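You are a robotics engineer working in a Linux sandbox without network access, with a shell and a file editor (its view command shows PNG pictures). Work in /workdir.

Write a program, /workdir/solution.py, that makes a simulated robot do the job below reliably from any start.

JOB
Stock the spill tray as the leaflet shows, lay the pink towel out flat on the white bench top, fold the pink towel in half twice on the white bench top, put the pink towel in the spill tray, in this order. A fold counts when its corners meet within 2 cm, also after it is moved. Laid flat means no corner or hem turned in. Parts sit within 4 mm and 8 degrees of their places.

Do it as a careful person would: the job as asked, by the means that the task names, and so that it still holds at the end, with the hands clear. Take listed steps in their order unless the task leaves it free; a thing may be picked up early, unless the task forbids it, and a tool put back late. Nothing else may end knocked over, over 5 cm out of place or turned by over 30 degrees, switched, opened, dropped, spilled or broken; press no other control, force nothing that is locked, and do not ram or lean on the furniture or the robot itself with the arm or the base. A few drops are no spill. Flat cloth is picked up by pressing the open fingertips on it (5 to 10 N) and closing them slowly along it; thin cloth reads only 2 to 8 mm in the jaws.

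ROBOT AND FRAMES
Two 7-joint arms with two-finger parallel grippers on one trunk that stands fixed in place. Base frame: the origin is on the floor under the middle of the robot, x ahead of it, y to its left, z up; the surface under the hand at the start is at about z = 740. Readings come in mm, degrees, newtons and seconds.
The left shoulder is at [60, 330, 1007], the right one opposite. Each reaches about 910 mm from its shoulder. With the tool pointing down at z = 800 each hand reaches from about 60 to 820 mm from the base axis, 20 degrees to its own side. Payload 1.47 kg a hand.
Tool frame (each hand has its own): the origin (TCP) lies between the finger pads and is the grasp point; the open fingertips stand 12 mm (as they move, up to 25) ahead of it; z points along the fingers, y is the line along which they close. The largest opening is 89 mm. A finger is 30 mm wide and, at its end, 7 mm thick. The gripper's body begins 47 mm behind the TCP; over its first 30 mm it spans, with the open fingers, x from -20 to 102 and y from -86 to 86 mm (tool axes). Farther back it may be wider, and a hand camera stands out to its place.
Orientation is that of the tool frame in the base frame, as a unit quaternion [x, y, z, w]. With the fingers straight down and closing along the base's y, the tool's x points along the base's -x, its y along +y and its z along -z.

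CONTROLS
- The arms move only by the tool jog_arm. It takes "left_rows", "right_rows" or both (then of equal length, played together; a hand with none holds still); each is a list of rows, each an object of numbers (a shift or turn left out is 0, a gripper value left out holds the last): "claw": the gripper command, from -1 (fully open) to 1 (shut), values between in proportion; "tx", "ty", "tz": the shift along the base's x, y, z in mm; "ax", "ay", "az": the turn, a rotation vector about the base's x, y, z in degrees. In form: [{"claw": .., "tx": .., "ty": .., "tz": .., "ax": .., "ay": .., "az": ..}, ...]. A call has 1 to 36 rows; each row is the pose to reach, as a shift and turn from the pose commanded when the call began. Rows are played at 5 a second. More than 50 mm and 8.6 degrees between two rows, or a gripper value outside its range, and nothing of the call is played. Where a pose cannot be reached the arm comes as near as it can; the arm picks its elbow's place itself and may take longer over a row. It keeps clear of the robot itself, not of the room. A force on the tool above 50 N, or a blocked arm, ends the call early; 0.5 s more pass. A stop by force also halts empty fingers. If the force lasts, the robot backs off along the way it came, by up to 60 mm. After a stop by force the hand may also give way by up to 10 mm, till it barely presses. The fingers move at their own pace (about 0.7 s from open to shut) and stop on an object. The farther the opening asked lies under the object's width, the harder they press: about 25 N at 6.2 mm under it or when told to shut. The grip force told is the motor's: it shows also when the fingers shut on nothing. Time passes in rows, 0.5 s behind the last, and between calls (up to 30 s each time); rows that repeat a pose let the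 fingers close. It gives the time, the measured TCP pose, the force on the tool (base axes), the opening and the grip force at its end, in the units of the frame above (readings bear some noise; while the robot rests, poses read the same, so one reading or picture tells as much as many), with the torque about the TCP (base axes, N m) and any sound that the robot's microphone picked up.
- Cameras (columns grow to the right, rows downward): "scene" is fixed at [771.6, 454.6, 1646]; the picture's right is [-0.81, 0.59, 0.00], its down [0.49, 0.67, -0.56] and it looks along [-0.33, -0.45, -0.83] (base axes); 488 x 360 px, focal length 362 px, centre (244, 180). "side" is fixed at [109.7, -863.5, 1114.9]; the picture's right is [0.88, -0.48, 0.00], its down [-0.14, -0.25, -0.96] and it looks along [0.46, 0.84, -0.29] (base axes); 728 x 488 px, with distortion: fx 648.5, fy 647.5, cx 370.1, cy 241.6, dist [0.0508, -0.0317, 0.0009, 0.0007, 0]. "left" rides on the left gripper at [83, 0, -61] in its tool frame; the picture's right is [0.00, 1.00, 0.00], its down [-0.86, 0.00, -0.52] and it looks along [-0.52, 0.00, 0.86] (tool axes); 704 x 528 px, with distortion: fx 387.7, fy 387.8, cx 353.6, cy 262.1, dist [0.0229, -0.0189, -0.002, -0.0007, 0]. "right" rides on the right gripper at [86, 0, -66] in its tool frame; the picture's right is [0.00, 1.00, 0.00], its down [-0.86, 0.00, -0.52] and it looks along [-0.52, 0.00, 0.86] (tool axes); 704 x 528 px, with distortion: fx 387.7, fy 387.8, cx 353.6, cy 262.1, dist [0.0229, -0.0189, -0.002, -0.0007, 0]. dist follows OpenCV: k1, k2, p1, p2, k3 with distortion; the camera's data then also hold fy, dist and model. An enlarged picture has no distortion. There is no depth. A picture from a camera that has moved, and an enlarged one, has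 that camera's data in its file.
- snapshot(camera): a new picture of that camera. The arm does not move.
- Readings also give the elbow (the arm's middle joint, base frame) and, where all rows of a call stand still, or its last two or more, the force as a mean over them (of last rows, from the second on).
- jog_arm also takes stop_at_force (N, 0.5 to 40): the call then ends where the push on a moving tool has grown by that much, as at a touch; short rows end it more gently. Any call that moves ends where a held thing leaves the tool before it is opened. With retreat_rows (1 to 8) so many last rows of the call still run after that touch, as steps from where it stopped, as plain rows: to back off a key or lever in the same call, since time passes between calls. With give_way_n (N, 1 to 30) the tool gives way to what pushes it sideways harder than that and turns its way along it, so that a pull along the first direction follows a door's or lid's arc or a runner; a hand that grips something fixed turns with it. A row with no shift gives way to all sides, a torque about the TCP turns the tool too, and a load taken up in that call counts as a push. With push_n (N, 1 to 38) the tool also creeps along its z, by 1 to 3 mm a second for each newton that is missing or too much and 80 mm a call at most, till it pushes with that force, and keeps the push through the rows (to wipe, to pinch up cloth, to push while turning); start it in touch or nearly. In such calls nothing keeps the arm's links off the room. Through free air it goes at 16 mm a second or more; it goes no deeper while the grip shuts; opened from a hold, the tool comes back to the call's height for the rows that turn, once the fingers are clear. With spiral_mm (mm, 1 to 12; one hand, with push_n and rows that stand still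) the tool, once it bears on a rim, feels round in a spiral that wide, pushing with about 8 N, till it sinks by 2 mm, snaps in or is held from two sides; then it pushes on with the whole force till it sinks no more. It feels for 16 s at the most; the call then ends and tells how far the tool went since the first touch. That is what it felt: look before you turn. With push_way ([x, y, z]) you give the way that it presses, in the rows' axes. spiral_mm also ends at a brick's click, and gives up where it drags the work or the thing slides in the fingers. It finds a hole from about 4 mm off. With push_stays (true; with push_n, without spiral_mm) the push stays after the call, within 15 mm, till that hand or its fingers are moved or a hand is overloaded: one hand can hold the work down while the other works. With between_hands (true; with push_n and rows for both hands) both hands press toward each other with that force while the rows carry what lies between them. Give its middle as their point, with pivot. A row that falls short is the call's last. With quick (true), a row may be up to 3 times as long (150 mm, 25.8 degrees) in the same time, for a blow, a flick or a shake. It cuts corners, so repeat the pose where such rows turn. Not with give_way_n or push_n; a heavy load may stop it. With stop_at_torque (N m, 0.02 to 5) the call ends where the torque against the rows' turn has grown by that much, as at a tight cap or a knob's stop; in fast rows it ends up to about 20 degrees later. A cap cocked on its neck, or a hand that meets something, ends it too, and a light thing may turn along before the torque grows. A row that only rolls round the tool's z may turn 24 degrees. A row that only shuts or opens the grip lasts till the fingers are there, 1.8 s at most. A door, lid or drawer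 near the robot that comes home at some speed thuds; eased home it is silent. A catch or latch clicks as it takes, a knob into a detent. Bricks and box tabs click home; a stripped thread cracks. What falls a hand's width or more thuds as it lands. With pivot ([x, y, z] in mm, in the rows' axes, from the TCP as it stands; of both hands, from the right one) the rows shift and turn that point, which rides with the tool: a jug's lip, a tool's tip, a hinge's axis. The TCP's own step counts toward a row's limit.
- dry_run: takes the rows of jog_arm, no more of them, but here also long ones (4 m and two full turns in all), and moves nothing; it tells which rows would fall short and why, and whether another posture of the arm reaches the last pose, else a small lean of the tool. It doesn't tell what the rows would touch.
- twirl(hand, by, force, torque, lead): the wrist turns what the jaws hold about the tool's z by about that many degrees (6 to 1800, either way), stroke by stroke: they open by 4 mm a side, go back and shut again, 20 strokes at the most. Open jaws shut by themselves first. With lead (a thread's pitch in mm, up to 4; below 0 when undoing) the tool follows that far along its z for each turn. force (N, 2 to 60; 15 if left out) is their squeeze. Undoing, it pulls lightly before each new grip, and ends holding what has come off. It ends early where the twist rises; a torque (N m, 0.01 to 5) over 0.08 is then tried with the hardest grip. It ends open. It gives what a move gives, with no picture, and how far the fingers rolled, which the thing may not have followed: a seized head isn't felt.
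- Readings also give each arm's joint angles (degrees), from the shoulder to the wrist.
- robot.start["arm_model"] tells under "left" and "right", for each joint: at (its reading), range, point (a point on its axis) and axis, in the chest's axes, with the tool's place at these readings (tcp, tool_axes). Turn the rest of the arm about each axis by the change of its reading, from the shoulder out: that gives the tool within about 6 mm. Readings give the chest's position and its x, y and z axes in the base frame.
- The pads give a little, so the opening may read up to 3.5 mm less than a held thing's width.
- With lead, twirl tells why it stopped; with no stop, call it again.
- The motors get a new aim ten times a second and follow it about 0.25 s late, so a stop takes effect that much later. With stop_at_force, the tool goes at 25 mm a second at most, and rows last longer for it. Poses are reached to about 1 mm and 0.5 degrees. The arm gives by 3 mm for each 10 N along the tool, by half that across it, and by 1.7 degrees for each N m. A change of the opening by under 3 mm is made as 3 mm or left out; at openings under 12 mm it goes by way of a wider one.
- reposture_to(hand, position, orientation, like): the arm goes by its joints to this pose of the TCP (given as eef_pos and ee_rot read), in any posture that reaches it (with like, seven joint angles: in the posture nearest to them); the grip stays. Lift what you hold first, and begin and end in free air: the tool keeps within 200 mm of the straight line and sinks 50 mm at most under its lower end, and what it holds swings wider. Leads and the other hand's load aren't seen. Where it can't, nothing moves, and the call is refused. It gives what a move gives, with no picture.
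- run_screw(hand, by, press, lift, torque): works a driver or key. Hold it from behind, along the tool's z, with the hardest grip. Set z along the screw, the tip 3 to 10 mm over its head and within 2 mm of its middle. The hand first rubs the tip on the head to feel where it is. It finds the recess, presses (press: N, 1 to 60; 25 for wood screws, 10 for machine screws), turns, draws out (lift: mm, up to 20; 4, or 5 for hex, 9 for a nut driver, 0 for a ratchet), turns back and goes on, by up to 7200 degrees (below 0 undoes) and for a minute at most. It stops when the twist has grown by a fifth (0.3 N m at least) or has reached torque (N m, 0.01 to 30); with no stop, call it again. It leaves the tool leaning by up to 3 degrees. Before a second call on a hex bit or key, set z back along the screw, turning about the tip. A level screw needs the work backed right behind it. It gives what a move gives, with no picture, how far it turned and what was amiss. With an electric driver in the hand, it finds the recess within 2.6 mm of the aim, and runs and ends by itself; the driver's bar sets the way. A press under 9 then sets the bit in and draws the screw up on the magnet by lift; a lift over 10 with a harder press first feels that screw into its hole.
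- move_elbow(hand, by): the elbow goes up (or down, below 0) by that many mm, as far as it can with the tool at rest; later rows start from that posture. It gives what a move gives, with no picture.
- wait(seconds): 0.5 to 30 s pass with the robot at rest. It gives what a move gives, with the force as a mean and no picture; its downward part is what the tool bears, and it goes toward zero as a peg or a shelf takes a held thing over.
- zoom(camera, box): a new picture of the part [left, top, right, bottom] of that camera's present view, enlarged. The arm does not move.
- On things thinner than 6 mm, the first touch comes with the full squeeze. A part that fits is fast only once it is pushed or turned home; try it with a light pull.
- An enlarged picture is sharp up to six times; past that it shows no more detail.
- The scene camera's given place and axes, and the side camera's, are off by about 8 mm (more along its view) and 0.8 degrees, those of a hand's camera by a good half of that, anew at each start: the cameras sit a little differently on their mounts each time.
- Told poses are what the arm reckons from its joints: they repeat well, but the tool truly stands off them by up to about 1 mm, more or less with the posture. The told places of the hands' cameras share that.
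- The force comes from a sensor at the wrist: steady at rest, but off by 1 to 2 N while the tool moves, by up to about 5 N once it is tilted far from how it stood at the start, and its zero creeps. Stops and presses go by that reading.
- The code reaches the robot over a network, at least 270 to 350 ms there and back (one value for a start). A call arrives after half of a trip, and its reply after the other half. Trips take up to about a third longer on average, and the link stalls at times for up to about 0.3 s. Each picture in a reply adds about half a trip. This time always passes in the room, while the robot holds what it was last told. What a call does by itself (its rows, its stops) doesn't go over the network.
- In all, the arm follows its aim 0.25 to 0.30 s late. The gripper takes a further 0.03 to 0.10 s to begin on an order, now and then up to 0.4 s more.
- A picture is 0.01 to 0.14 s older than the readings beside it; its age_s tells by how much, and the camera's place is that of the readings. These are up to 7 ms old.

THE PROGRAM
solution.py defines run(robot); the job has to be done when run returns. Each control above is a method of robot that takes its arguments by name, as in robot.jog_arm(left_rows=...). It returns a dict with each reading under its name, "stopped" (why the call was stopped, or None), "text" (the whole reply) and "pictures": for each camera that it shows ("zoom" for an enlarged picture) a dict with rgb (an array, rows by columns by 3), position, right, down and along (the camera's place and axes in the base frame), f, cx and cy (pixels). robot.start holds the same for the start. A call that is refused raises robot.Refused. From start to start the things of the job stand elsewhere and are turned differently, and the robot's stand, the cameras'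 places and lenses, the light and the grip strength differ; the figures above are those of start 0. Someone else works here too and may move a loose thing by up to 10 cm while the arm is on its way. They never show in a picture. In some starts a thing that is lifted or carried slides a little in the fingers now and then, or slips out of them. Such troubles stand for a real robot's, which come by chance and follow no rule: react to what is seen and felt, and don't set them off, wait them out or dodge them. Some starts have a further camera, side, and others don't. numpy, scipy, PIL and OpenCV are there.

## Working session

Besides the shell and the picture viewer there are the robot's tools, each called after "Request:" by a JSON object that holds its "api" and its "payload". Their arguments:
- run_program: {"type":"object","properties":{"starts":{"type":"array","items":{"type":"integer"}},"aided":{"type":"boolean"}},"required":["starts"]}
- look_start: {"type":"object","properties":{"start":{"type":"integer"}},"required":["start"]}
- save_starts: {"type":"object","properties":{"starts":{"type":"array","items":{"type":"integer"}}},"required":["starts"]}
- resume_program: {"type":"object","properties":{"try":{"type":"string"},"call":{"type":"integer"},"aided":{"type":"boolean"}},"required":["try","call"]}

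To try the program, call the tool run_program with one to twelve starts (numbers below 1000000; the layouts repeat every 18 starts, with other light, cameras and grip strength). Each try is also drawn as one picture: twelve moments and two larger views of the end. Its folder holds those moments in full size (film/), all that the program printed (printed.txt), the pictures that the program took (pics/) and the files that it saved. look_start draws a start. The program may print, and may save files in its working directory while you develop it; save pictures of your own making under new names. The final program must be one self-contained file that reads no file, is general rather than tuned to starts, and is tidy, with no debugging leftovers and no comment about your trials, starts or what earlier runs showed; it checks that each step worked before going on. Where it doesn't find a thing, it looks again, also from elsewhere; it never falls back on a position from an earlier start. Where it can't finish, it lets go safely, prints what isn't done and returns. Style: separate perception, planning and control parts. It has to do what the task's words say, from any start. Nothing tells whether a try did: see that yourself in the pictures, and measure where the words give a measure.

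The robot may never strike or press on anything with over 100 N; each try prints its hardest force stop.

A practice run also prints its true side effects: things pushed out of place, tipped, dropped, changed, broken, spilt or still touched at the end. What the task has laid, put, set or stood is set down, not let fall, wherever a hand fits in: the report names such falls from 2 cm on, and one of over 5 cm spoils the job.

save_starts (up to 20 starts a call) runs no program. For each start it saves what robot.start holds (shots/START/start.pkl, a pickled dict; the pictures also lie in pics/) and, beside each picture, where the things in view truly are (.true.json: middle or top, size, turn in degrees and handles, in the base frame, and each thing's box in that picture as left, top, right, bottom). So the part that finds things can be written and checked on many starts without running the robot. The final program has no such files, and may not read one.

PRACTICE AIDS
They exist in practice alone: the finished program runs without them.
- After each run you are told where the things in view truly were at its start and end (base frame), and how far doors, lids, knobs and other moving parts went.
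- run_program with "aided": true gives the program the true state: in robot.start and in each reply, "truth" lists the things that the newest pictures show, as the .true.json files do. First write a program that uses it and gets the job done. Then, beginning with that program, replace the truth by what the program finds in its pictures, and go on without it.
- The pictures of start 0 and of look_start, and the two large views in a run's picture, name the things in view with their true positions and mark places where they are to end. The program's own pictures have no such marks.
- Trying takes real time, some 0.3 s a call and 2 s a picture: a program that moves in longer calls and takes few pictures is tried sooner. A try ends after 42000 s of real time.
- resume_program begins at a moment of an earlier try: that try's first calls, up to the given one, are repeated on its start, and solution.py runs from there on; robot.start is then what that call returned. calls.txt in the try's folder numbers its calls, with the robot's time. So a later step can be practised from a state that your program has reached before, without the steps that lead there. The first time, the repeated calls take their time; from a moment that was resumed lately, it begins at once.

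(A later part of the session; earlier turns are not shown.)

```bash
cd /workdir && cat src/i_cloth_plan.py
```

```text
# ======================================================================================
# Planning: room for handling the towel
# ======================================================================================

HANG_Z = 1160.0
LAY_Z = 772.0
SHUT = 10.0
ARMS_APART, WRISTS_APART = 85.0, 180.0


@dataclass(frozen=True)
class Pinch:
    """How cloth is taken: from which opening, with what push, on how many layers, the least it then reads,
    and how far inside a tip."""
    opening: float
    push: float
    layers: int
    least: float
    inset: float = 0.0

    @property
    def z(self):
        return BENCH_Z + fingertip_lead(0) + 0.55 * self.layers * TOWEL_LAYER


def pinch_poses(hand, xy, way, pinch, lean=0.0):
    """The poses at xy that close across this way and lean along it, the one that winds the wrist less first."""
    middle = middle_yaw(hand, xy)
    yaws = sorted((wound(hand, xy, bearing(way) + turn) for turn in (0, 180)), key=lambda yaw: abs(yaw - middle))
    pos = at_height(xy - 0.3 * lean * way, pinch.z)
    return [pose for pose in (Pose(pos, yaw, lean * way) for yaw in yaws) if can_take(hand, pose)]


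def hovering(pose):
    """Where a hand checks the towel's place before it comes down to this pose."""
    return pose.shifted(at_height(-1.5 * pose.lean, LOOK_BACK))


def leaning_out(hand, pose):
    """The pose, its fingers leant away from the shoulder if the arm needs that to reach it."""
    outward = unit((pose.pos - SHOULDER[hand])[:2])
    leant = (replace(pose, lean=pose.lean + angle * outward) for angle in np.arange(0.0, 31.0, 3.0))
    return next((option for option in leant if in_reach(hand, option.shifted(10 * outward))), pose)


class Room:
    """The space that the towel and the hands have on the bench."""

    def __init__(self, world):
        self.world = world
        self.obstacles = Obstacles(world.solids(towel=False))

    def is_bare(self, xy):
        """Whether this is a spot of the bench top itself."""
        return xy[0] > self.world.front_x + 8 and self.world.levels_at(xy) != [] and outside_by(
            rectangle(TRAY_SIZE), self.world.tray.to_local(xy))[0] > 0

    def fits(self, paths, opening, gap=8.0):
        """Whether the hands can go these ways in step, clear of the things on the bench and of each other."""
        if not all(can_take(hand, pose) for hand, path in paths.items() for pose in path):
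            return False
        points = hand_points(opening)
        for poses in zip(*paths.values()):
            if self.obstacles.gap([pose.to_base(points) for pose in poses]) < gap:
                return False
            grippers = [pose.to_base(points[points[:, 2] > -90]) for pose in poses]
            wrists = [pose.to_base([0, 0, -WRIST_BEHIND_TCP])[:2] for pose in poses]
            arms = [np.linspace(SHOULDER[hand][:2], wrist, 20) for hand, wrist in zip(paths, wrists)]
            if len(poses) == 2 and (least_distance(*grippers) < 14 or norm(wrists[0] - wrists[1]) < WRISTS_APART
                                    or least_distance(*arms) < ARMS_APART):
                return False
        return True

    def fits_pinch(self, poses, pinch):
        return (self.fits({hand: [pose] for hand, pose in poses.items()}, pinch.opening)
                and self.fits({hand: [hovering(pose)] for hand, pose in poses.items()}, FULL_OPENING))

    @property
    def hanging_spot(self):
        """Where the right hand holds the towel up: well over the bench, and left of the tray."""
        return np.array([min(self.world.front_x + 190, 470.0),
                         max(tray_solid(self.world.tray)[:, 1].max() + 60, -30.0)])

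    @property
    def folding_spot(self):
        """Where the middle of the first fold is laid."""
        right_end = max([0.0, tray_solid(self.world.tray)[:, 1].max() + 110]
                        + [solid[:, 1].max() + 185 for solid in self.world.stocked_solids()])
        return np.array([max(self.world.front_x + 190, 435.0), right_end + TOWEL_LONG / 2])


def least_distance(first, second):
    return cKDTree(first).query(second)[0].min()


# ======================================================================================
# Planning: spreading the towel
# ======================================================================================

# The first takes all that lies at a tip; the second takes only the top layer of a folded towel.
TIP_PINCH = Pinch(44.0, 7.0, 1, 2.2, 18.0)
TOP_PINCH = Pinch(36.0, 6.0, 2, 2.2, 50.0)
TAUT_SHORTFALL = 48.0
FARTHEST_X = 675.0
LEAST_PROMISE = 0.33


@dataclass(frozen=True)
class Line:
    """Two hands side by side: their middle, the bearing from the right one to the left one, and their distance."""
    middle: np.ndarray
    way: float
    span: float

    def spot(self, hand):
        return self.middle + at_height(SIDE[hand] * self.span / 2 * heading(self.way), 0.0)

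    def splay(self, hand):
        """How a hand leans to keep the wrists apart."""
        return -SIDE[hand] * max(WRISTS_APART + 25 - self.span, 0.0) / 8.4 * heading(self.way)

    def toward(self, other, share):
        return Line(*(a + share * (b - a) for a, b in
                      ((self.middle, other.middle), (self.way, other.way), (self.span, other.span))))


@dataclass(frozen=True)
class Hold:
    """The towel held by two tips. side is 1 where its body lies to the left of the line, else -1; the yaws,
    counted from the line's bearing, point each hand along its corner's diagonal."""
    pinches: dict
    line: Line
    side: float
    yaws: dict

    def paths(self, lines):
        return {hand: [leaning_out(hand, Pose(line.spot(hand), line.way + self.yaws[hand], line.splay(hand)))
                       for line in lines] for hand in HANDS}

    def outward(self, hand):
        """The way that a hand's corner points when the towel is laid down."""
        return unit([self.side, SIDE[hand]])

    def lifting(self, room):
        """The lines from the pinches up to where the towel hangs free."""
        span = float(np.clip(self.line.span - 14, 150.0, 316.0))
        low = Line(self.line.middle + 70 * UP, self.line.way, span)
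        high = Line(low.middle + 170 * UP, low.way, max(span, 190.0))
        return [low] + [high.toward(hanging(room, high.span), share) for share in np.linspace(0, 1, 7)]


def hanging(room, span):
    return Line(at_height(room.hanging_spot + [0, span / 2], HANG_Z), 90.0, span)


def body_side(cloth, left, right):
    """1 if the towel lies to the left of the line from the right spot to the left one, else -1."""
    return 1.0 if (cloth.middle - right) @ across(left - right) > 0 else -1.0


def holds_on(room, cloth, tips, pinch):
    """The ways in which the hands can take these tips, one each, and hang the towel up."""
    spots = {hand: tip.xy + pinch.inset * tip.inward for hand, tip in tips.items()}
    between = spots["left"] - spots["right"]
    line = Line(at_height((spots["left"] + spots["right"]) / 2, pinch.z), 90 + wrap(bearing(between) - 90),
                norm(between))
    side = body_side(cloth, spots["left"], spots["right"])
    diagonals = {"right": 45 * side, "left": 180 - 45 * side}
    for lean in (0.0, 10.0, 18.0):
        for poses in itertools.product(*(pinch_poses(hand, spots[hand], tips[hand].inward, pinch, lean)
                                         for hand in HANDS)):
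            pinches = dict(zip(HANDS, poses))
            hold = Hold(pinches, line, side, {
                hand: pose.yaw - line.way + wrap(line.way + diagonals[hand] - bearing(tips[hand].inward))
                for hand, pose in pinches.items()})
            if (room.fits_pinch(pinches, pinch)
                    and room.fits(hold.paths(hold.lifting(room) + [hanging(room, 420.0)]), SHUT)
                    and all(laying(room, hold, span) for span in (230.0, 340.0, 450.0))):
                yield hold


def ranked_tips(cloth, notes):
    """The towel's tips, likeliest corner first. Each note is a spot and the doubt that it adds to a tip there."""
    tips = [replace(tip, doubt=max(tip.doubt + sum(more for spot, more in notes if norm(tip.xy - spot) < 50), -3.5))
            for tip in cloth.tips()]
    return sorted(tips, key=lambda tip: tip.doubt)


def pair_chances(cloth, first, second):
    """How likely two tips are the ends of a long side, of a short side and of a diagonal.
    How far apart they are tells the more, the more open the towel lies."""
    distance = norm(first.xy - second.xy)
    lengths, spreads = np.array([368.0, 273.0, 452.0]), np.array([9.0, 7.0, 16.0])
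    straight = np.interp(cloth.cover, [0.3, 0.6, 0.9], [0.1, 0.6, 0.9])
    densities = (straight * np.exp(-0.5 * ((distance - lengths) / spreads) ** 2) / (2.5 * spreads)
                 + (1 - straight) * 2 * distance / lengths ** 2 * (distance < lengths + spreads))
    corners = 1 / ((1 + np.exp(first.doubt)) * (1 + np.exp(second.doubt)))
    weights = corners * densities / 3
    return weights / (weights.sum() + (1 - corners) * np.interp(distance, [380, 420], [1 / 380, 1 / 3000]))


def overhang(cloth, first, second):
    """How much of the towel lies on the lesser side of the line through two tips."""
    offsets = (cloth.outline - first.xy) @ across(unit(second.xy - first.xy))
    return min(offsets.max(), -offsets.min())


def choose_hold(room, cloth, notes, pinch):
    """The two-handed hold that promises most, or None. A side promises less if other cloth may lie across it,
    or if it cannot be laid down with a wipe over the bench's edge."""
    tips = [tip for tip in ranked_tips(cloth, notes) if room.is_bare(tip.xy + pinch.inset * tip.inward)]
    options = []
    for left, right in itertools.permutations(tips, 2):
        between = left.xy - right.xy
        if norm(between) > 95 and unit(between)[1] > -0.5:
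            sides = np.array([1.0, 0.95] if body_side(cloth, left.xy, right.xy) > 0 else [0.8, 0.5])
            sides *= np.interp(overhang(cloth, left, right), [30, 70], [1.0, 0.6])
            options.append((pair_chances(cloth, left, right) @ [*sides, 0.5], {"left": left, "right": right}))
    for promise, pair in sorted(options, key=lambda option: -option[0]):
        for hold in holds_on(room, cloth, pair, pinch) if promise > LEAST_PROMISE else ():
            return hold
    return None


def laying(room, hold, span):
    """The lines that take the hanging towel to the bench, and those that draw it out there; or None.

    Drawn away from the robot, it is first let down before the bench's edge, which wipes its lower corners out.
    """
    length = TOWEL_SHORT if span > (TOWEL_LONG + TOWEL_SHORT) / 2 - TAUT_SHORTFALL else TOWEL_LONG
    front, y = room.world.front_x, hanging(room, span).middle[1]
    for shorter, aside in itertools.product((0, 30, 60, 90, 130), (0, 40, 80)):
        if hold.side > 0:
            end = min(front + length + 28, FARTHEST_X) - shorter
            there = [(front - 40, length + 50), (front - 40, length - 75)]
            drawing = [(front + 50, length - 75), (0.45 * front + 0.55 * end, 0.46 * length), (end - 80, 45)]
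        else:
            end = max(front + 70, 325.0)
            start = min(end + length + 40, FARTHEST_X) - shorter
            there = [(start, length + 30), (start, length + 5)]
            drawing = [(start - 45, length - 25), ((start + end) / 2, 0.53 * length), (end + 80, 55)]
        drawing += [(end - 25 * hold.side, 12), (end, 0), (end - 6 * hold.side, 0)]
        there, drawing = ([Line(np.array([x, y + aside, min(LAY_Z + z, HANG_Z)]), 90.0, span) for x, z in steps]
                          for steps in (there, drawing))
        if room.fits(hold.paths(there + drawing), TIP_PINCH.opening):
            return there, drawing
    return None


def choose_spot(room, cloth, notes, pinch):
    """A hand and its pose for taking the towel at one spot, at a tip or else anywhere; or None."""
    spots = [(tip.xy + pinch.inset * tip.inward, tip.inward) for tip in ranked_tips(cloth, notes)]
    spots += [(cloth.middle + share * (xy - cloth.middle), unit(cloth.middle - xy))
              for share in (0.7, 0.4, 0.1) for xy in cloth.outline[::25]]
    for (xy, way), hand in itertools.product(spots, HANDS):
        on_rack = TRAY_TOP - BENCH_Z if room.world.levels_at(xy)[-1:] == [TRAY_TOP] else 0.0
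        for pose in pinch_poses(hand, xy, way, pinch):
            if xy[0] > room.world.front_x + 12 and room.fits_pinch({hand: pose.shifted(on_rack * UP)}, pinch):
                return hand, pose.shifted(on_rack * UP)
    return None


def trailing(room, hand, pose):
    """One hand's way to lift the towel clear by one spot, wipe its tail over the bench's edge,
    and draw it out to the left."""
    (x, y), before = room.hanging_spot, room.world.front_x - 30
    stops = [(x, y, HANG_Z + 70), (before, y, HANG_Z + 70), (before, y, HANG_Z - 20), (x - 70, y, HANG_Z - 20),
             (x, y + 70, HANG_Z - 45), (x + 10, y + 230, 985), (x, y + 420, 790), (x, y + 435, LAY_Z)]
    poses = [pose.shifted(100 * UP), pose.at_z(HANG_Z)] + [replace(pose, pos=np.array(stop)) for stop in stops]
    return [drawn_in(hand, leaning_out(hand, replace(p, lean=np.zeros(2)))) for p in poses]


# ======================================================================================
# Planning: folding the towel and putting it in the tray
# ======================================================================================

@dataclass(frozen=True)
class Spine:
    """A spot of a fold or an edge, on the surface; the way that it faces; and the yaw and the sideways lean of a
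    hand that holds it there.

    A step gives the place of the lower fingertip, ahead of that spot and above the surface, then the fingers' lean
    toward the towel, and their opening.
    """
    pos: np.ndarray
    way: np.ndarray
    yaw: float
    splay: np.ndarray = field(default_factory=lambda: np.zeros(2))

    def pose(self, ahead, up, lean, opening):
        axes = turn3(at_height(lean * across(self.way), 0.0)) @ Pose(self.pos, self.yaw, self.splay).axes
        fingertip = self.pos + at_height(ahead * self.way, up)
        to_middle = opening / 2 * axes[:, 1] * np.sign(axes[:2, 1] @ -self.way)
        return Pose.from_axes(fingertip + to_middle - fingertip_lead(opening) * axes[:, 2], axes, self.yaw)

    def poses(self, steps):
        return [self.pose(*step) for step in steps]

    def shifted(self, shift):
        return replace(self, pos=self.pos + at_height(shift, 0.0))


def stepping(spines, steps):
    return {hand: spine.poses(steps) for hand, spine in spines.items()}


def letting_go(steps):
    """The steps that follow these: the upper finger stays as a backstop, so the cloth can only fall outward."""
    ahead, up, lean, _ = steps[-1]
    return tuple((ahead + wider, up + higher, lean, SHUT + wider)
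                 for wider, higher in ((8, 0), (16, 0), (24, 1), (31, 4), (36, 12)))


# For the first fold the towel is pinched up along its middle, so that both halves hang down alike, and drawn out.
MIDDLE_PINCH = Pinch(52.0, 7.0, 1, 2.2)
MIDDLE_SPACING = 270.0
DRAW_OUT = ((-213, 140, 0, SHUT), (-144, 117, 0, SHUT), (-92, 96, 8, SHUT), (-56, 68, 10, SHUT), (-34, 37, 10, SHUT),
            (-24, 20, 12, SHUT), (-20, 12, 12, SHUT))
# The half that will lie on top comes out longer, so the pinches are set toward it. They also close askew, which
# shifts that half to the left: it lies inside the second fold, which pushes it out the other way.
ALLOWANCE, ASKEW = 6.0, 9.0


def peering(room, point, outward, elevation):
    """A hand and its pose for looking at a corner from outside and above, or None."""
    for distance, steeper, hand in itertools.product((250, 310), (0, 10, 20), HANDS[::1 if point[1] > -60 else -1]):
        level, up = distance * heading(elevation + steeper)
        eye, easy = point + at_height(level * outward, up), middle_yaw(hand, point)
        pose = Pose(eye, easy + np.clip(wrap(bearing(-outward) - easy), -138, 138))
        pose = replace(pose, pos=eye - pose.axes @ CAMERA_IN_TOOL)
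        if room.fits({hand: [pose]}, FULL_OPENING, gap=20.0):
            return hand, pose
    return None


def lengthwise(cloth):
    """The direction of the towel's long sides that points to the left."""
    corners = cloth.corners()
    along = unit(corners[1] + corners[2] - corners[0] - corners[3])
    return along * np.sign(along[1])


def first_fold(room, cloth):
    """For each hand, its way from the pinch till the fold is laid down, and its spot of that fold; or None."""
    middle, ahead = cloth.corners().mean(0), heading(0.0)
    for along in (lengthwise(cloth), -lengthwise(cloth)):
        way = -across(along)
        spots = {hand: cloth.midway(middle + SIDE[hand] * MIDDLE_SPACING / 2 * along, way, TOWEL_SHORT / 2)
                 - ALLOWANCE * way for hand in HANDS}
        lifted = Line(at_height((spots["left"] + spots["right"]) / 2, MIDDLE_PINCH.z + 163), 90 + bearing(way),
                      MIDDLE_SPACING)
        square = Line(at_height(room.folding_spot + DRAW_OUT[0][0] * ahead, lifted.middle[2]), 90.0, MIDDLE_SPACING)
        laid = replace(square, middle=at_height(room.folding_spot, BENCH_Z))
        for poses in itertools.product(*(pinch_poses(hand, spots[hand], turn2(ASKEW) @ along, MIDDLE_PINCH)
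                                         for hand in HANDS)):
            pinches, paths, spines = dict(zip(HANDS, poses)), {}, {}
            for hand, pose in pinches.items():
                spines[hand] = Spine(laid.spot(hand), ahead, pose.yaw - ASKEW - bearing(way))
                swing = [Pose(lifted.toward(square, share).spot(hand), pose.yaw + share * (spines[hand].yaw - pose.yaw))
                         for share in np.linspace(0, 1, 6)]
                paths[hand] = [pose] + [leaning_out(hand, onward) for onward in swing + spines[hand].poses(DRAW_OUT)]
            if room.fits_pinch(pinches, MIDDLE_PINCH) and room.fits(paths, MIDDLE_PINCH.opening):
                return paths, spines
    return None


# For the second fold both hands take the strip's right end, leaning apart so that the wrists have room. Lifting it
# draws the other end nearer, to where they both reach it.
END_SPACING, END_SPLAY = 100.0, 10.0
END_PINCH = Pinch(56.0, 8.0, 2, 3.5)
END_TAKE = (10, 5, 12, END_PINCH.opening)
TAKE_UP = ((-12, 40, 12, SHUT), (10, 110, 10, SHUT), (45, 150, 10, SHUT), (-60, 168, 0, SHUT))
DRAWN_NEARER = 148.0
# The cloth gathered in the jaws unfolds by so much as it is let go.
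GATHERED = 25.0
TURN_OVER = ((-110, 135, 4, SHUT), (-70, 100, 10, SHUT), (-42, 55, 10, SHUT), (-27, 27, 12, SHUT), (-20, 14, 12, SHUT))


def second_fold(room, cloth):
    """Each hand's spot at the strip's right end and at its left one, or None."""
    way = lengthwise(cloth)
    loose = sorted(cloth.side_facing(across(way))[:2], key=lambda corner: corner @ way)
    way = unit(loose[1] - loose[0])
    starts, goals = {}, {}
    for hand in HANDS:
        outward = -SIDE[hand] * across(way)
        lane = -across(way) * TOWEL_SHORT / 4 + END_SPACING / 2 * outward
        start, goal = (cloth.edge_near(corner + lane, side * way) for corner, side in zip(loose, (-1, 1)))
        yaw = wound(hand, start, bearing(-outward))
        starts[hand] = Spine(at_height(start, BENCH_Z), -way, yaw, -END_SPLAY * outward)
        goals[hand] = Spine(at_height(goal - GATHERED * way, BENCH_Z + 2 * TOWEL_LAYER), way, yaw, -END_SPLAY * outward)
        path = starts[hand].poses((END_TAKE,) + TAKE_UP) + goals[hand].shifted(-DRAWN_NEARER * way).poses(
            TURN_OVER + letting_go(TURN_OVER))
        if not room.fits({hand: path}, END_PINCH.opening):
            return None
    return starts, goals


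# The right hand takes the folded towel by its fold, as with a spatula.
SCOOP = ((15, 60, 38, 62), (15, 5.3, 38, 62), (-14, 5.3, 38, 62))
CLAMP = tuple((-14, 5.8, 38, opening) for opening in np.arange(58.0, SHUT - 1, -4))
LIFT = ((-14, 30, 30, SHUT), (-20, 95, 10, SHUT), (-40, 175, 0, SHUT), (-40, 215, 0, SHUT))
# Its hanging end is let down behind the tray and drawn in over the rim, which sweeps all its layers one way.
LAY = ((-255, 225, 0, SHUT), (-255, 182, 0, SHUT), (-205, 165, 0, SHUT), (-165, 132, 4, SHUT), (-120, 98, 8, SHUT),
       (-70, 60, 10, SHUT), (-38, 32, 10, SHUT), (-24, 22, 10, SHUT))
STEADYING_OPENING = 50.0
FOLD_IN_WELL = 88.0
CARRY_Z = 1075.0


def steadying(spine):
    """The left hand's pose on top of the folded towel, which keeps its layers from being drawn into the right one."""
    xy = spine.pos[:2] - 105 * spine.way
    return Pose(at_height(xy, BENCH_Z + 4 * TOWEL_LAYER + fingertip_lead(STEADYING_OPENING)),
                wound("left", xy, bearing(spine.way)))


def swinging(start, goal):
    """The right hand's way across, high enough for the hanging towel to clear what stands in the tray."""
    return [drawn_in("right", replace(start.toward(goal, share).at_z(CARRY_Z), lean=np.zeros(2)))
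            for share in np.linspace(0, 1, 9)]


def into_tray(room, cloth, facing):
    """Where the folded towel's fold lies and where it is to lie in the well, or None."""
    tray = room.world.tray
    corners = cloth.side_facing(facing)
    way = unit(corners[0] + corners[1] - corners[2] - corners[3])
    edge = at_height(cloth.edge_near((corners[0] + corners[1]) / 2, way), BENCH_Z)
    options = []
    for turn, end, aside in itertools.product((90, -90), (0, 180), (0, -10)):
        start = Spine(edge, way, wound("right", edge, bearing(way) + turn))
        onward = heading(tray.yaw + end)
        xy = tray.to_base(np.add(WELL_CENTRE, [0, aside])) + FOLD_IN_WELL * onward
        goal = Spine(at_height(xy, TRAY_FLOOR), onward, wound("right", xy, bearing(onward) + turn))
        if all(room.fits({"right": [spine.pose(*step)]}, step[3], gap=1.0)
               for spine, steps in ((start, SCOOP), (goal, LAY[3:] + letting_go(LAY))) for step in steps):
            strain = sum(norm(leaning_out("right", pose).lean - pose.lean) for pose in start.poses(LIFT) + goal.poses(LAY))
            options.append((abs(goal.yaw - start.yaw) + 3 * strain - 5 * aside, start, goal))
    return min(options, key=lambda option: option[0])[1:] if options else None
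```

```bash
cd /workdir && cat src/a_geometry.py src/b_things.py src/e_cloth.py
```

```text
"""Stock the spill tray, spread the pink towel, fold it twice and put it in the tray.

Parts: geometry, perception, planning, control, and the job that ties them together.
Units are mm, degrees and newtons, in the robot's base frame.
"""
import itertools
from dataclasses import dataclass, field, replace

import cv2
import numpy as np
from scipy import ndimage
from scipy.optimize import least_squares
from scipy.spatial import ConvexHull, cKDTree
from scipy.spatial.transform import Rotation

# ======================================================================================
# Geometry
# ======================================================================================

BENCH_Z = 740.0
HANDS = ("left", "right")
SIDE = {"left": 1.0, "right": -1.0}
OTHER = {"left": "right", "right": "left"}
FINGERS_DOWN = np.diag([-1.0, 1.0, -1.0])
UP = np.array([0.0, 0.0, 1.0])


class Trouble(Exception):
    """A step could not be done."""


def heading(degrees):
    return np.array([np.cos(np.radians(degrees)), np.sin(np.radians(degrees))])


def bearing(vector):
    return float(np.degrees(np.arctan2(vector[1], vector[0])))


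def wrap(angle, period=360.0):
    return (angle + period / 2) % period - period / 2


def norm(vector):
    return float(np.linalg.norm(vector))


def unit(vector):
    return np.asarray(vector, float) / max(norm(vector), 1e-9)


def across(vector):
    return np.array([-vector[1], vector[0]])


def turn2(degrees):
    c, s = heading(degrees)
    return np.array([[c, -s], [s, c]])


def turn3(rotvec_degrees):
    return Rotation.from_rotvec(np.radians(rotvec_degrees)).as_matrix()


def turn_onto(first, second):
    """The smallest turn that takes one direction onto another."""
    axis = np.cross(first, second)
    return turn3(unit(axis) * np.degrees(np.arctan2(norm(axis), first @ second)))


def at_height(xy, z):
    """Plane points, one or many, raised to the height z."""
    xy = np.asarray(xy, float)[..., :2]
    return np.concatenate([xy, np.broadcast_to(np.asarray(z, float)[..., None], xy.shape[:-1] + (1,))], -1)


def rectangle(size, centre=(0.0, 0.0)):
    return np.array([[-1, -1], [1, -1], [1, 1], [-1, 1]]) * np.asarray(size, float) / 2 + centre


def circle(diameter, centre=(0.0, 0.0), count=32):
    return heading(np.arange(count) * 360.0 / count).T * diameter / 2 + centre


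def outside_by(polygon, points):
    """Signed distance of plane points from a convex, anticlockwise polygon (below 0 inside)."""
    points = np.atleast_2d(points)[:, :2]
    edges = np.roll(polygon, -1, 0) - polygon
    offsets = points[:, None] - polygon[None]
    share = np.clip((offsets * edges).sum(-1) / np.maximum((edges ** 2).sum(-1), 1e-9), 0, 1)
    distance = np.linalg.norm(offsets - share[..., None] * edges, axis=-1).min(1)
    inside = (edges[:, 0] * offsets[..., 1] - edges[:, 1] * offsets[..., 0] >= 0).all(1)
    return np.where(inside, -distance, distance)


@dataclass(frozen=True)
class Place:
    """Where a thing stands on the bench."""
    xy: np.ndarray
    yaw: float = 0.0

    def to_base(self, local):
        local = np.asarray(local, float)
        return np.concatenate([local[..., :2] @ turn2(self.yaw).T + self.xy, local[..., 2:]], -1)

    def to_local(self, points):
        points = np.asarray(points, float)
        return np.concatenate([(points[..., :2] - self.xy) @ turn2(self.yaw), points[..., 2:]], -1)


class Rigid:
    """Something with a place, pos, and its own axes, the columns of axes."""

    def to_base(self, local):
        return np.asarray(local, float) @ self.axes.T + self.pos

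    def to_local(self, points):
        return (np.asarray(points, float) - self.pos) @ self.axes

    def relative(self, frame):
        return Frame(self.to_local(frame.pos), self.axes.T @ frame.axes)

    def carrying(self, frame):
        return Frame(self.to_base(frame.pos), self.axes @ frame.axes)


@dataclass(frozen=True)
class Frame(Rigid):
    """An item's pose, in the base frame or a hand's: pos is its foot, and its z runs to its top."""
    pos: np.ndarray
    axes: np.ndarray

    @property
    def is_upright(self):
        return self.axes[2, 2] > 0.9

    @property
    def yaw(self):
        return bearing(self.axes[:, 0 if self.is_upright else 2])


@dataclass(frozen=True)
class Pose(Rigid):
    """A hand's pose.

    yaw is the way its camera faces, counted without wrapping as the wrist winds up; lean is
    the level direction that the fingers are swung toward, its length being the angle.
    """
    pos: np.ndarray
    yaw: float
    lean: np.ndarray = field(default_factory=lambda: np.zeros(2))

    @property
    def axes(self):
        return turn3([self.lean[1], -self.lean[0], 0.0]) @ turn3(self.yaw * UP) @ FINGERS_DOWN

    @staticmethod
    def from_axes(pos, axes, near_yaw):
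        fingers = axes[:, 2]
        lean = unit(fingers[:2]) * np.degrees(np.arctan2(norm(fingers[:2]), -fingers[2]))
        yaw = bearing(-(turn3([-lean[1], lean[0], 0.0]) @ axes)[:, 0])
        return Pose(np.array(pos, float), near_yaw + wrap(yaw - near_yaw), lean)

    def shifted(self, shift):
        return replace(self, pos=self.pos + np.append(shift, [0.0] * (3 - len(shift))))

    def at_z(self, z):
        return replace(self, pos=at_height(self.pos, z))

    def toward(self, other, share):
        return Pose(self.pos + share * (other.pos - self.pos), self.yaw + share * (other.yaw - self.yaw),
                    self.lean + share * (other.lean - self.lean))


def turn_between(first, second):
    return float(np.hypot(second.yaw - first.yaw, norm(second.lean - first.lean)))


class View:
    """A picture with its camera's model. white is how that camera sees white, and mount is its error:
    a turn and a shift in its own axes."""

    def __init__(self, picture, white, mount=None, hand_pose=None, opening=None):
        self.rgb = np.ascontiguousarray(picture["rgb"], np.uint8)
        self.white, self.hand_pose, self.opening = white, hand_pose, opening
        self.told_axes = Rotation.from_matrix(
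            np.array([picture["right"], picture["down"], picture["along"]], float).T).as_matrix()
        self.told_position = np.array(picture["position"], float)
        self.matrix = np.array([[picture["f"], 0, picture["cx"] - 0.5],
                                [0, picture.get("fy", picture["f"]), picture["cy"] - 0.5], [0, 0, 1.0]])
        self.distortion = np.array(picture.get("dist", np.zeros(5)), float)
        self.set_mount(np.zeros(6) if mount is None else mount)

    def set_mount(self, mount):
        self.mount = np.array(mount, float)
        self.axes = self.told_axes @ turn3(mount[:3])
        self.position = self.told_position + self.told_axes @ mount[3:]

    def project(self, points):
        """Pixels of base points; points behind or far beside the camera land far outside the picture."""
        local = (np.asarray(points, float) - self.position) @ self.axes
        depth = np.maximum(local[..., 2], 1e-3)
        x, y = np.clip(local[..., 0] / depth, -20, 20), np.clip(local[..., 1] / depth, -20, 20)
        k1, k2, p1, p2, k3 = self.distortion
        r2 = np.minimum(x * x + y * y, 2.0)
        radial = 1 + r2 * (k1 + r2 * (k2 + r2 * k3))
        u = x * radial + 2 * p1 * x * y + p2 * (r2 + 2 * x * x)
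        v = y * radial + 2 * p2 * x * y + p1 * (r2 + 2 * y * y)
        return np.stack([u, v], -1) * np.diag(self.matrix)[:2] + self.matrix[:2, 2]

    def rays(self, pixels):
        pixels = np.asarray(pixels, float)
        flat = cv2.undistortPoints(pixels.reshape(-1, 1, 2), self.matrix, self.distortion).reshape(pixels.shape)
        return at_height(flat, 1.0) @ self.axes.T

    def on_level(self, pixels, z):
        """Where the rays through these pixels meet the height z."""
        rays = self.rays(pixels)
        return self.position + rays * ((z - self.position[2]) / np.minimum(rays[..., 2:], -1e-6))

    def shows(self, pixels, margin=2.0):
        rows, columns = self.rgb.shape[:2]
        return ((pixels[..., 0] >= margin) & (pixels[..., 0] <= columns - 1 - margin)
                & (pixels[..., 1] >= margin) & (pixels[..., 1] <= rows - 1 - margin))

    def pixel_size(self, point):
        """Millimetres that one pixel covers at this point."""
        return float((np.asarray(point) - self.position) @ self.axes[:, 2]) / self.matrix[0, 0]


def sample(image, pixels):
    """Image values between pixels, for an array of pixel places of shape (a, b, 2)."""
    return cv2.remap(image, pixels.astype(np.float32), None, cv2.INTER_LINEAR, borderMode=cv2.BORDER_CONSTANT)


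# ======================================================================================
# The things of the job
# ======================================================================================

@dataclass(frozen=True)
class Tint:
    hue: float
    spread: float
    least_saturation: float


YELLOW = Tint(46, 9, 0.42)
PINK = Tint(345, 13, 0.19)


@dataclass(frozen=True)
class Item:
    """A part of the kit: a cylinder (one size) or a box (two), and its pocket along the tray's rack.

    Its mark tells its top end: a height, and the HSV channel that is lower there than at the mirrored height.
    """
    name: str
    tint: Tint
    size: tuple
    height: float
    pocket_x: float
    grip_height: float
    mark: tuple
    tinted_size: tuple
    tinted_from: float = 0.0

    @property
    def is_round(self):
        return len(self.size) == 1

    @property
    def radius(self):
        return self.size[0] / 2 if self.is_round else norm(self.size) / 2


def cross_section(size, centre=(0.0, 0.0)):
    return circle(size[0], centre) if len(size) == 1 else rectangle(size, centre)


# In the order of the leaflet's steps.
KIT = (
    Item("disinfectant bottle", Tint(3, 8, 0.45), (40,), 112, -96.0, 70, (104, 2), (24,), 96),
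    Item("absorbent shaker", Tint(127, 27, 0.22), (48,), 90, -41.0, 64, (83, 2), (48.6,)),
    Item("glove pack", Tint(275, 28, 0.22), (28, 46), 85, 8.5, 62, (64, 1), (28, 46)),
    Item("waste bag roll", Tint(23, 9, 0.42), (32,), 95, 51.0, 66, (66, 1), (32,)),
    Item("wipe pack", Tint(220, 14, 0.33), (36, 36), 75, 97.0, 58, (55, 1), (36, 36)),
)

NECK = 12.0

TOWEL_LONG, TOWEL_SHORT, TOWEL_LAYER = 376.0, 276.0, 6.0

TRAY_SIZE = (250.0, 270.0)
TRAY_TOP = BENCH_Z + 32.0
TRAY_FLOOR = BENCH_Z + 4.0
POCKET_Y = 98.5
POCKET_PLAY = 3.0
WELL_CENTRE = (0.0, -34.5)
WELL_SIZE = (240.0, 191.0)


def pocket_outline(item):
    return cross_section([side + POCKET_PLAY for side in item.size], (item.pocket_x, POCKET_Y))


LEAFLET_FOOT = (420.0, 193.0)
LEAFLET_BOARD = 300.0
LEAFLET_SLOPE = 62.0
LEAFLET_PICTURES = [(along, up) for along in (-152.0, -51.0, 50.0, 151.0) for up in (55.0, 186.0)]


def on_leaflet(spots):
    """Points of the leaflet's board, given along it and up it, in the leaflet's own frame."""
    spots = np.asarray(spots, float)
    run, rise = heading(LEAFLET_SLOPE)
    return np.stack([spots[:, 0], spots[:, 1] * run - LEAFLET_FOOT[1] / 2, BENCH_Z + spots[:, 1] * rise], -1)


def leaflet_solid():
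    board = on_leaflet(rectangle((LEAFLET_FOOT[0], LEAFLET_BOARD), (0, LEAFLET_BOARD / 2)))
    return np.vstack([board, at_height(rectangle(LEAFLET_FOOT), BENCH_Z)])


def prism(outline, low, high):
    return np.vstack([at_height(outline, low), at_height(outline, high)])


def item_body(item):
    """The corners of an item below its neck, in its own frame."""
    return prism(cross_section(item.size), 0.0, item.tinted_from - NECK if item.tinted_from else item.height)


def item_solid(item, tinted=False):
    """The corners of an item, or of its coloured part, in its own frame."""
    coloured = prism(cross_section(item.tinted_size), item.tinted_from, item.height)
    return coloured if tinted or not item.tinted_from else np.vstack([item_body(item), coloured])


def item_middle(item, frame):
    return frame.to_base(item.height / 2 * UP)


def resting(item, xy, axes, level=BENCH_Z):
    """The item turned to these axes, with its middle over xy and its lowest point at that level."""
    lowest = (item_solid(item) @ axes[2]).min()
    return Frame(at_height(xy - item.height / 2 * axes[:2, 2], level - lowest), axes)


def tray_solid(tray, grow=0.0):
    return tray.to_base(prism(rectangle(np.add(TRAY_SIZE, 2 * grow)), BENCH_Z, TRAY_TOP))


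def tray_parts(tray):
    """The tray's rack and walls as convex solids."""
    width, depth = TRAY_SIZE
    rack = depth / 2 - WELL_CENTRE[1] - WELL_SIZE[1] / 2
    sides = [rectangle((width, rack), (0, (depth - rack) / 2)), rectangle((width, 5), (0, 2.5 - depth / 2)),
             rectangle((5, depth), (width / 2 - 2.5, 0)), rectangle((5, depth), (2.5 - width / 2, 0))]
    return [tray.to_base(prism(side, BENCH_Z, TRAY_TOP)) for side in sides]


def fingertip_lead(opening):
    """How far the fingertips stand ahead of the TCP; they advance as the fingers close."""
    return float(np.interp(opening, [0, 20, 40, 60, 75, 89], [25, 24.7, 23, 19.8, 16.3, 12]))


def finger_solids(opening):
    """The pads and knuckles of both fingers, as convex solids in the tool frame."""
    half, lead = opening / 2, fingertip_lead(opening)
    parts = [((-15, 15), (half, half + 7), (lead - 62, lead)), ((-8, 8), (half + 7, half + 15), (lead - 62, lead - 7)),
             ((-17, 17), (half + 3, half + 36), (-80, lead - 43)), ((-17, 17), (0, 86), (-85, -62))]
    return [np.array(list(itertools.product(*part)), float) * [1, side, 1] for part in parts for side in (-1, 1)]



# ======================================================================================
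# Perception: the towel
# ======================================================================================

OUTLINE_STEP = 2.0
# Size and allowed misfit of the towel when flat, folded once and folded twice.
TOWEL_SHAPES = (((TOWEL_LONG, TOWEL_SHORT), (11.0, 16.0, 15.0)),
                ((TOWEL_LONG + 3, TOWEL_SHORT / 2 + 3), (18.0, 14.0, 26.0)),
                ((TOWEL_LONG / 2 + 4, TOWEL_SHORT / 2 + 4), (34.0, 18.0, 26.0)))


@dataclass(frozen=True)
class Tip:
    """A spot where the towel's outline juts out. doubt is the log of the odds against its being a bare corner."""
    xy: np.ndarray
    inward: np.ndarray
    doubt: float


@dataclass(frozen=True)
class Cloth:
    """The towel's outline from above, evenly spaced and anticlockwise; seen is False where it may go on unseen."""
    outline: np.ndarray
    seen: np.ndarray
    view: View

    @property
    def is_whole(self):
        return self.seen.mean() > 0.985

    @property
    def middle(self):
        return middle_of(self.outline)

    @property
    def cover(self):
        return area_of(self.outline) / (TOWEL_LONG * TOWEL_SHORT)

    @property
    def is_doubled(self):
        """Whether it lies roughly as if folded, so that what looks like one corner is two or four."""
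        return any(np.all(np.less(self.misfit(size), (50, 26, 60))) for size, _ in TOWEL_SHAPES[1:])

    def tips(self):
        before, after = (np.degrees(np.arctan2(*(np.roll(self.outline, steps, 0) - self.outline).T[::-1]))
                         for steps in (14, -14))
        angles = (before - after) % 360
        peaks = (angles < 140) & (angles == ndimage.minimum_filter1d(angles, 25, mode="wrap")) & self.seen
        return [Tip(self.outline[k], heading(after[k] + angles[k] / 2), self.doubt_at(k)) for k in np.flatnonzero(peaks)]

    def doubt_at(self, index):
        """A corner is square and sharp, and the cloth about it is smooth; a fold's end is blunt, round or creased."""
        legs = [np.take(self.outline, index + side * np.arange(3, 14), 0, mode="wrap") - self.outline[index]
                for side in (-1, 1)]
        (first, first_foot), (second, second_foot) = (np.polyfit(np.arange(len(leg)), leg, 1) for leg in legs)
        angle = (bearing(first) - bearing(second)) % 360
        if not 65 < angle < 150:
            return -0.3 if angle < 90 else 8.0
        meeting = first_foot + first * np.linalg.solve(np.array([first, -second]).T, second_foot - first_foot)[0]
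        roundness = np.linalg.norm(self.outline - self.outline[index] - meeting, axis=1).min() * np.tan(np.radians(angle / 2))
        return float(1.0 + 0.084 * max(angle - 90, 0) + 1.05 * min(roundness, 12)
                     + 1.4 * np.log(creasing(self.view, self.outline[index])))

    def corners(self):
        """Its four outermost points, anticlockwise, the first two being the ends of a long side."""
        box = cv2.boxPoints(cv2.minAreaRect(self.outline.astype(np.float32)))
        along = unit(max(box[1] - box[0], box[2] - box[1], key=norm))
        return self.outline[np.argmax(self.outline @ (rectangle((2, 2)) @ [along, across(along)]).T, 0)]

    def misfit(self, size):
        """By how much it differs from a rectangle of this size: in its sides, its straightness and its diagonals."""
        corners = self.corners()
        sides = np.linalg.norm(np.roll(corners, -1, 0) - corners, axis=1)
        return (np.abs(sides - np.tile(size, 2)).max(), np.abs(outside_by(corners, self.outline)).max(),
                abs(norm(corners[0] - corners[2]) - norm(corners[1] - corners[3])))

    def has_folds(self, count):
        """Whether it has the shape of the towel lying flat, or folded in half so many times."""
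        size, slack = TOWEL_SHAPES[count]
        if count == 0 and (self.cover < 0.96 or sum(tip.doubt < 0.5 for tip in self.tips()) < 4):
            return False
        return bool(np.all(np.less(self.misfit(size), slack)))

    def side_facing(self, way):
        """The corners, beginning with the ends of the side that faces that way."""
        turns = [np.roll(self.corners(), -k, 0) for k in range(4)]
        return max(turns, key=lambda corners: unit(corners[0] + corners[1] - corners[2] - corners[3]) @ way)

    def edge_near(self, xy, outward):
        """The point of the outline that lies on the line through xy in that direction."""
        offsets = self.outline - xy
        near = (np.abs(offsets @ across(outward)) < 12) & (np.abs(offsets @ outward) < 45)
        return xy + outward * (np.median(offsets[near] @ outward) if near.any() else 0.0)

    def midway(self, xy, way, half):
        """The point half way between the two edges that lie about so far from xy, that way and the other."""
        return (self.edge_near(xy + half * way, way) + self.edge_near(xy - half * way, -way)) / 2

    def shift_from(self, earlier, around, most=14):
        """How far the outline around a spot lies from an earlier one; None if it is not the same there."""
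        points = self.outline[self.seen & (np.linalg.norm(self.outline - around, axis=1) < 110)]
        if len(points) < 25:
            return None
        shifts = LevelMap((-most - 2,) * 2, (most + 3,) * 2, 1.0).points.reshape(-1, 2)
        misses = np.minimum(cKDTree(earlier.outline).query(points[None] - shifts[:, None])[0], 10).mean(1)
        best = np.argmin(misses + 0.02 * np.linalg.norm(shifts, axis=1))
        return shifts[best] if misses[best] < 5.5 and norm(shifts[best]) < most else None


def towel_mask(view):
    mask = cv2.morphologyEx(tint_mask(view, PINK).astype(np.uint8), cv2.MORPH_OPEN, np.ones((2, 2)))
    return cv2.morphologyEx(mask, cv2.MORPH_CLOSE, np.ones((3, 3)))


def creasing(view, xy, radius=22.0):
    """How steeply the towel's shade changes about this spot."""
    if not hasattr(view, "creases"):
        shade = np.log(cv2.GaussianBlur(view.rgb.sum(2, dtype=np.float32), (0, 0), 1.0) + 10)
        rows, columns = np.nonzero(cv2.erode(towel_mask(view), np.ones((7, 7))))
        view.creases = np.stack([columns, rows], 1), np.hypot(*np.gradient(shade))[rows, columns]
    pixels, slopes = view.creases
    point = at_height(xy, BENCH_Z + TOWEL_LAYER)
    near = np.linalg.norm(pixels - view.project(point), axis=1) < radius / view.pixel_size(point)
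    return max(np.percentile(slopes[near], 95), 0.004) if near.sum() > 10 else 0.06


def spot_cloth(view, thickness=TOWEL_LAYER, level=BENCH_Z):
    """The towel in a picture, or None. Its outline is the foot of its near edges and the top of its far ones."""
    contours = cv2.findContours(towel_mask(view), cv2.RETR_EXTERNAL, cv2.CHAIN_APPROX_NONE)[0]
    if not contours:
        return None
    pixels = max(contours, key=cv2.contourArea)[:, 0].astype(float)
    feet, tops = (view.on_level(pixels, level + z)[:, :2] for z in (TOWEL_LAYER / 2, thickness - TOWEL_LAYER / 2))
    if not 50 ** 2 < area_of(feet) < 1000 ** 2:
        return None
    onward = ndimage.gaussian_filter1d(feet, 4, axis=0, order=1, mode="wrap")
    points = np.where(((across(onward.T).T * (feet - view.position[:2])).sum(1) < 0)[:, None], tops, feet)
    points = ndimage.gaussian_filter1d(points, 1, axis=0, mode="wrap")
    lengths = np.cumsum(np.linalg.norm(points - np.roll(points, 1, 0), axis=1))
    x, y, seen = (np.interp(np.arange(0, lengths[-1], OUTLINE_STEP), lengths, values, period=lengths[-1])
                  for values in (*points.T, clear_pixels(view, pixels, 2)))
    return Cloth(np.stack([x, y], 1), seen > 0.99, view)
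```

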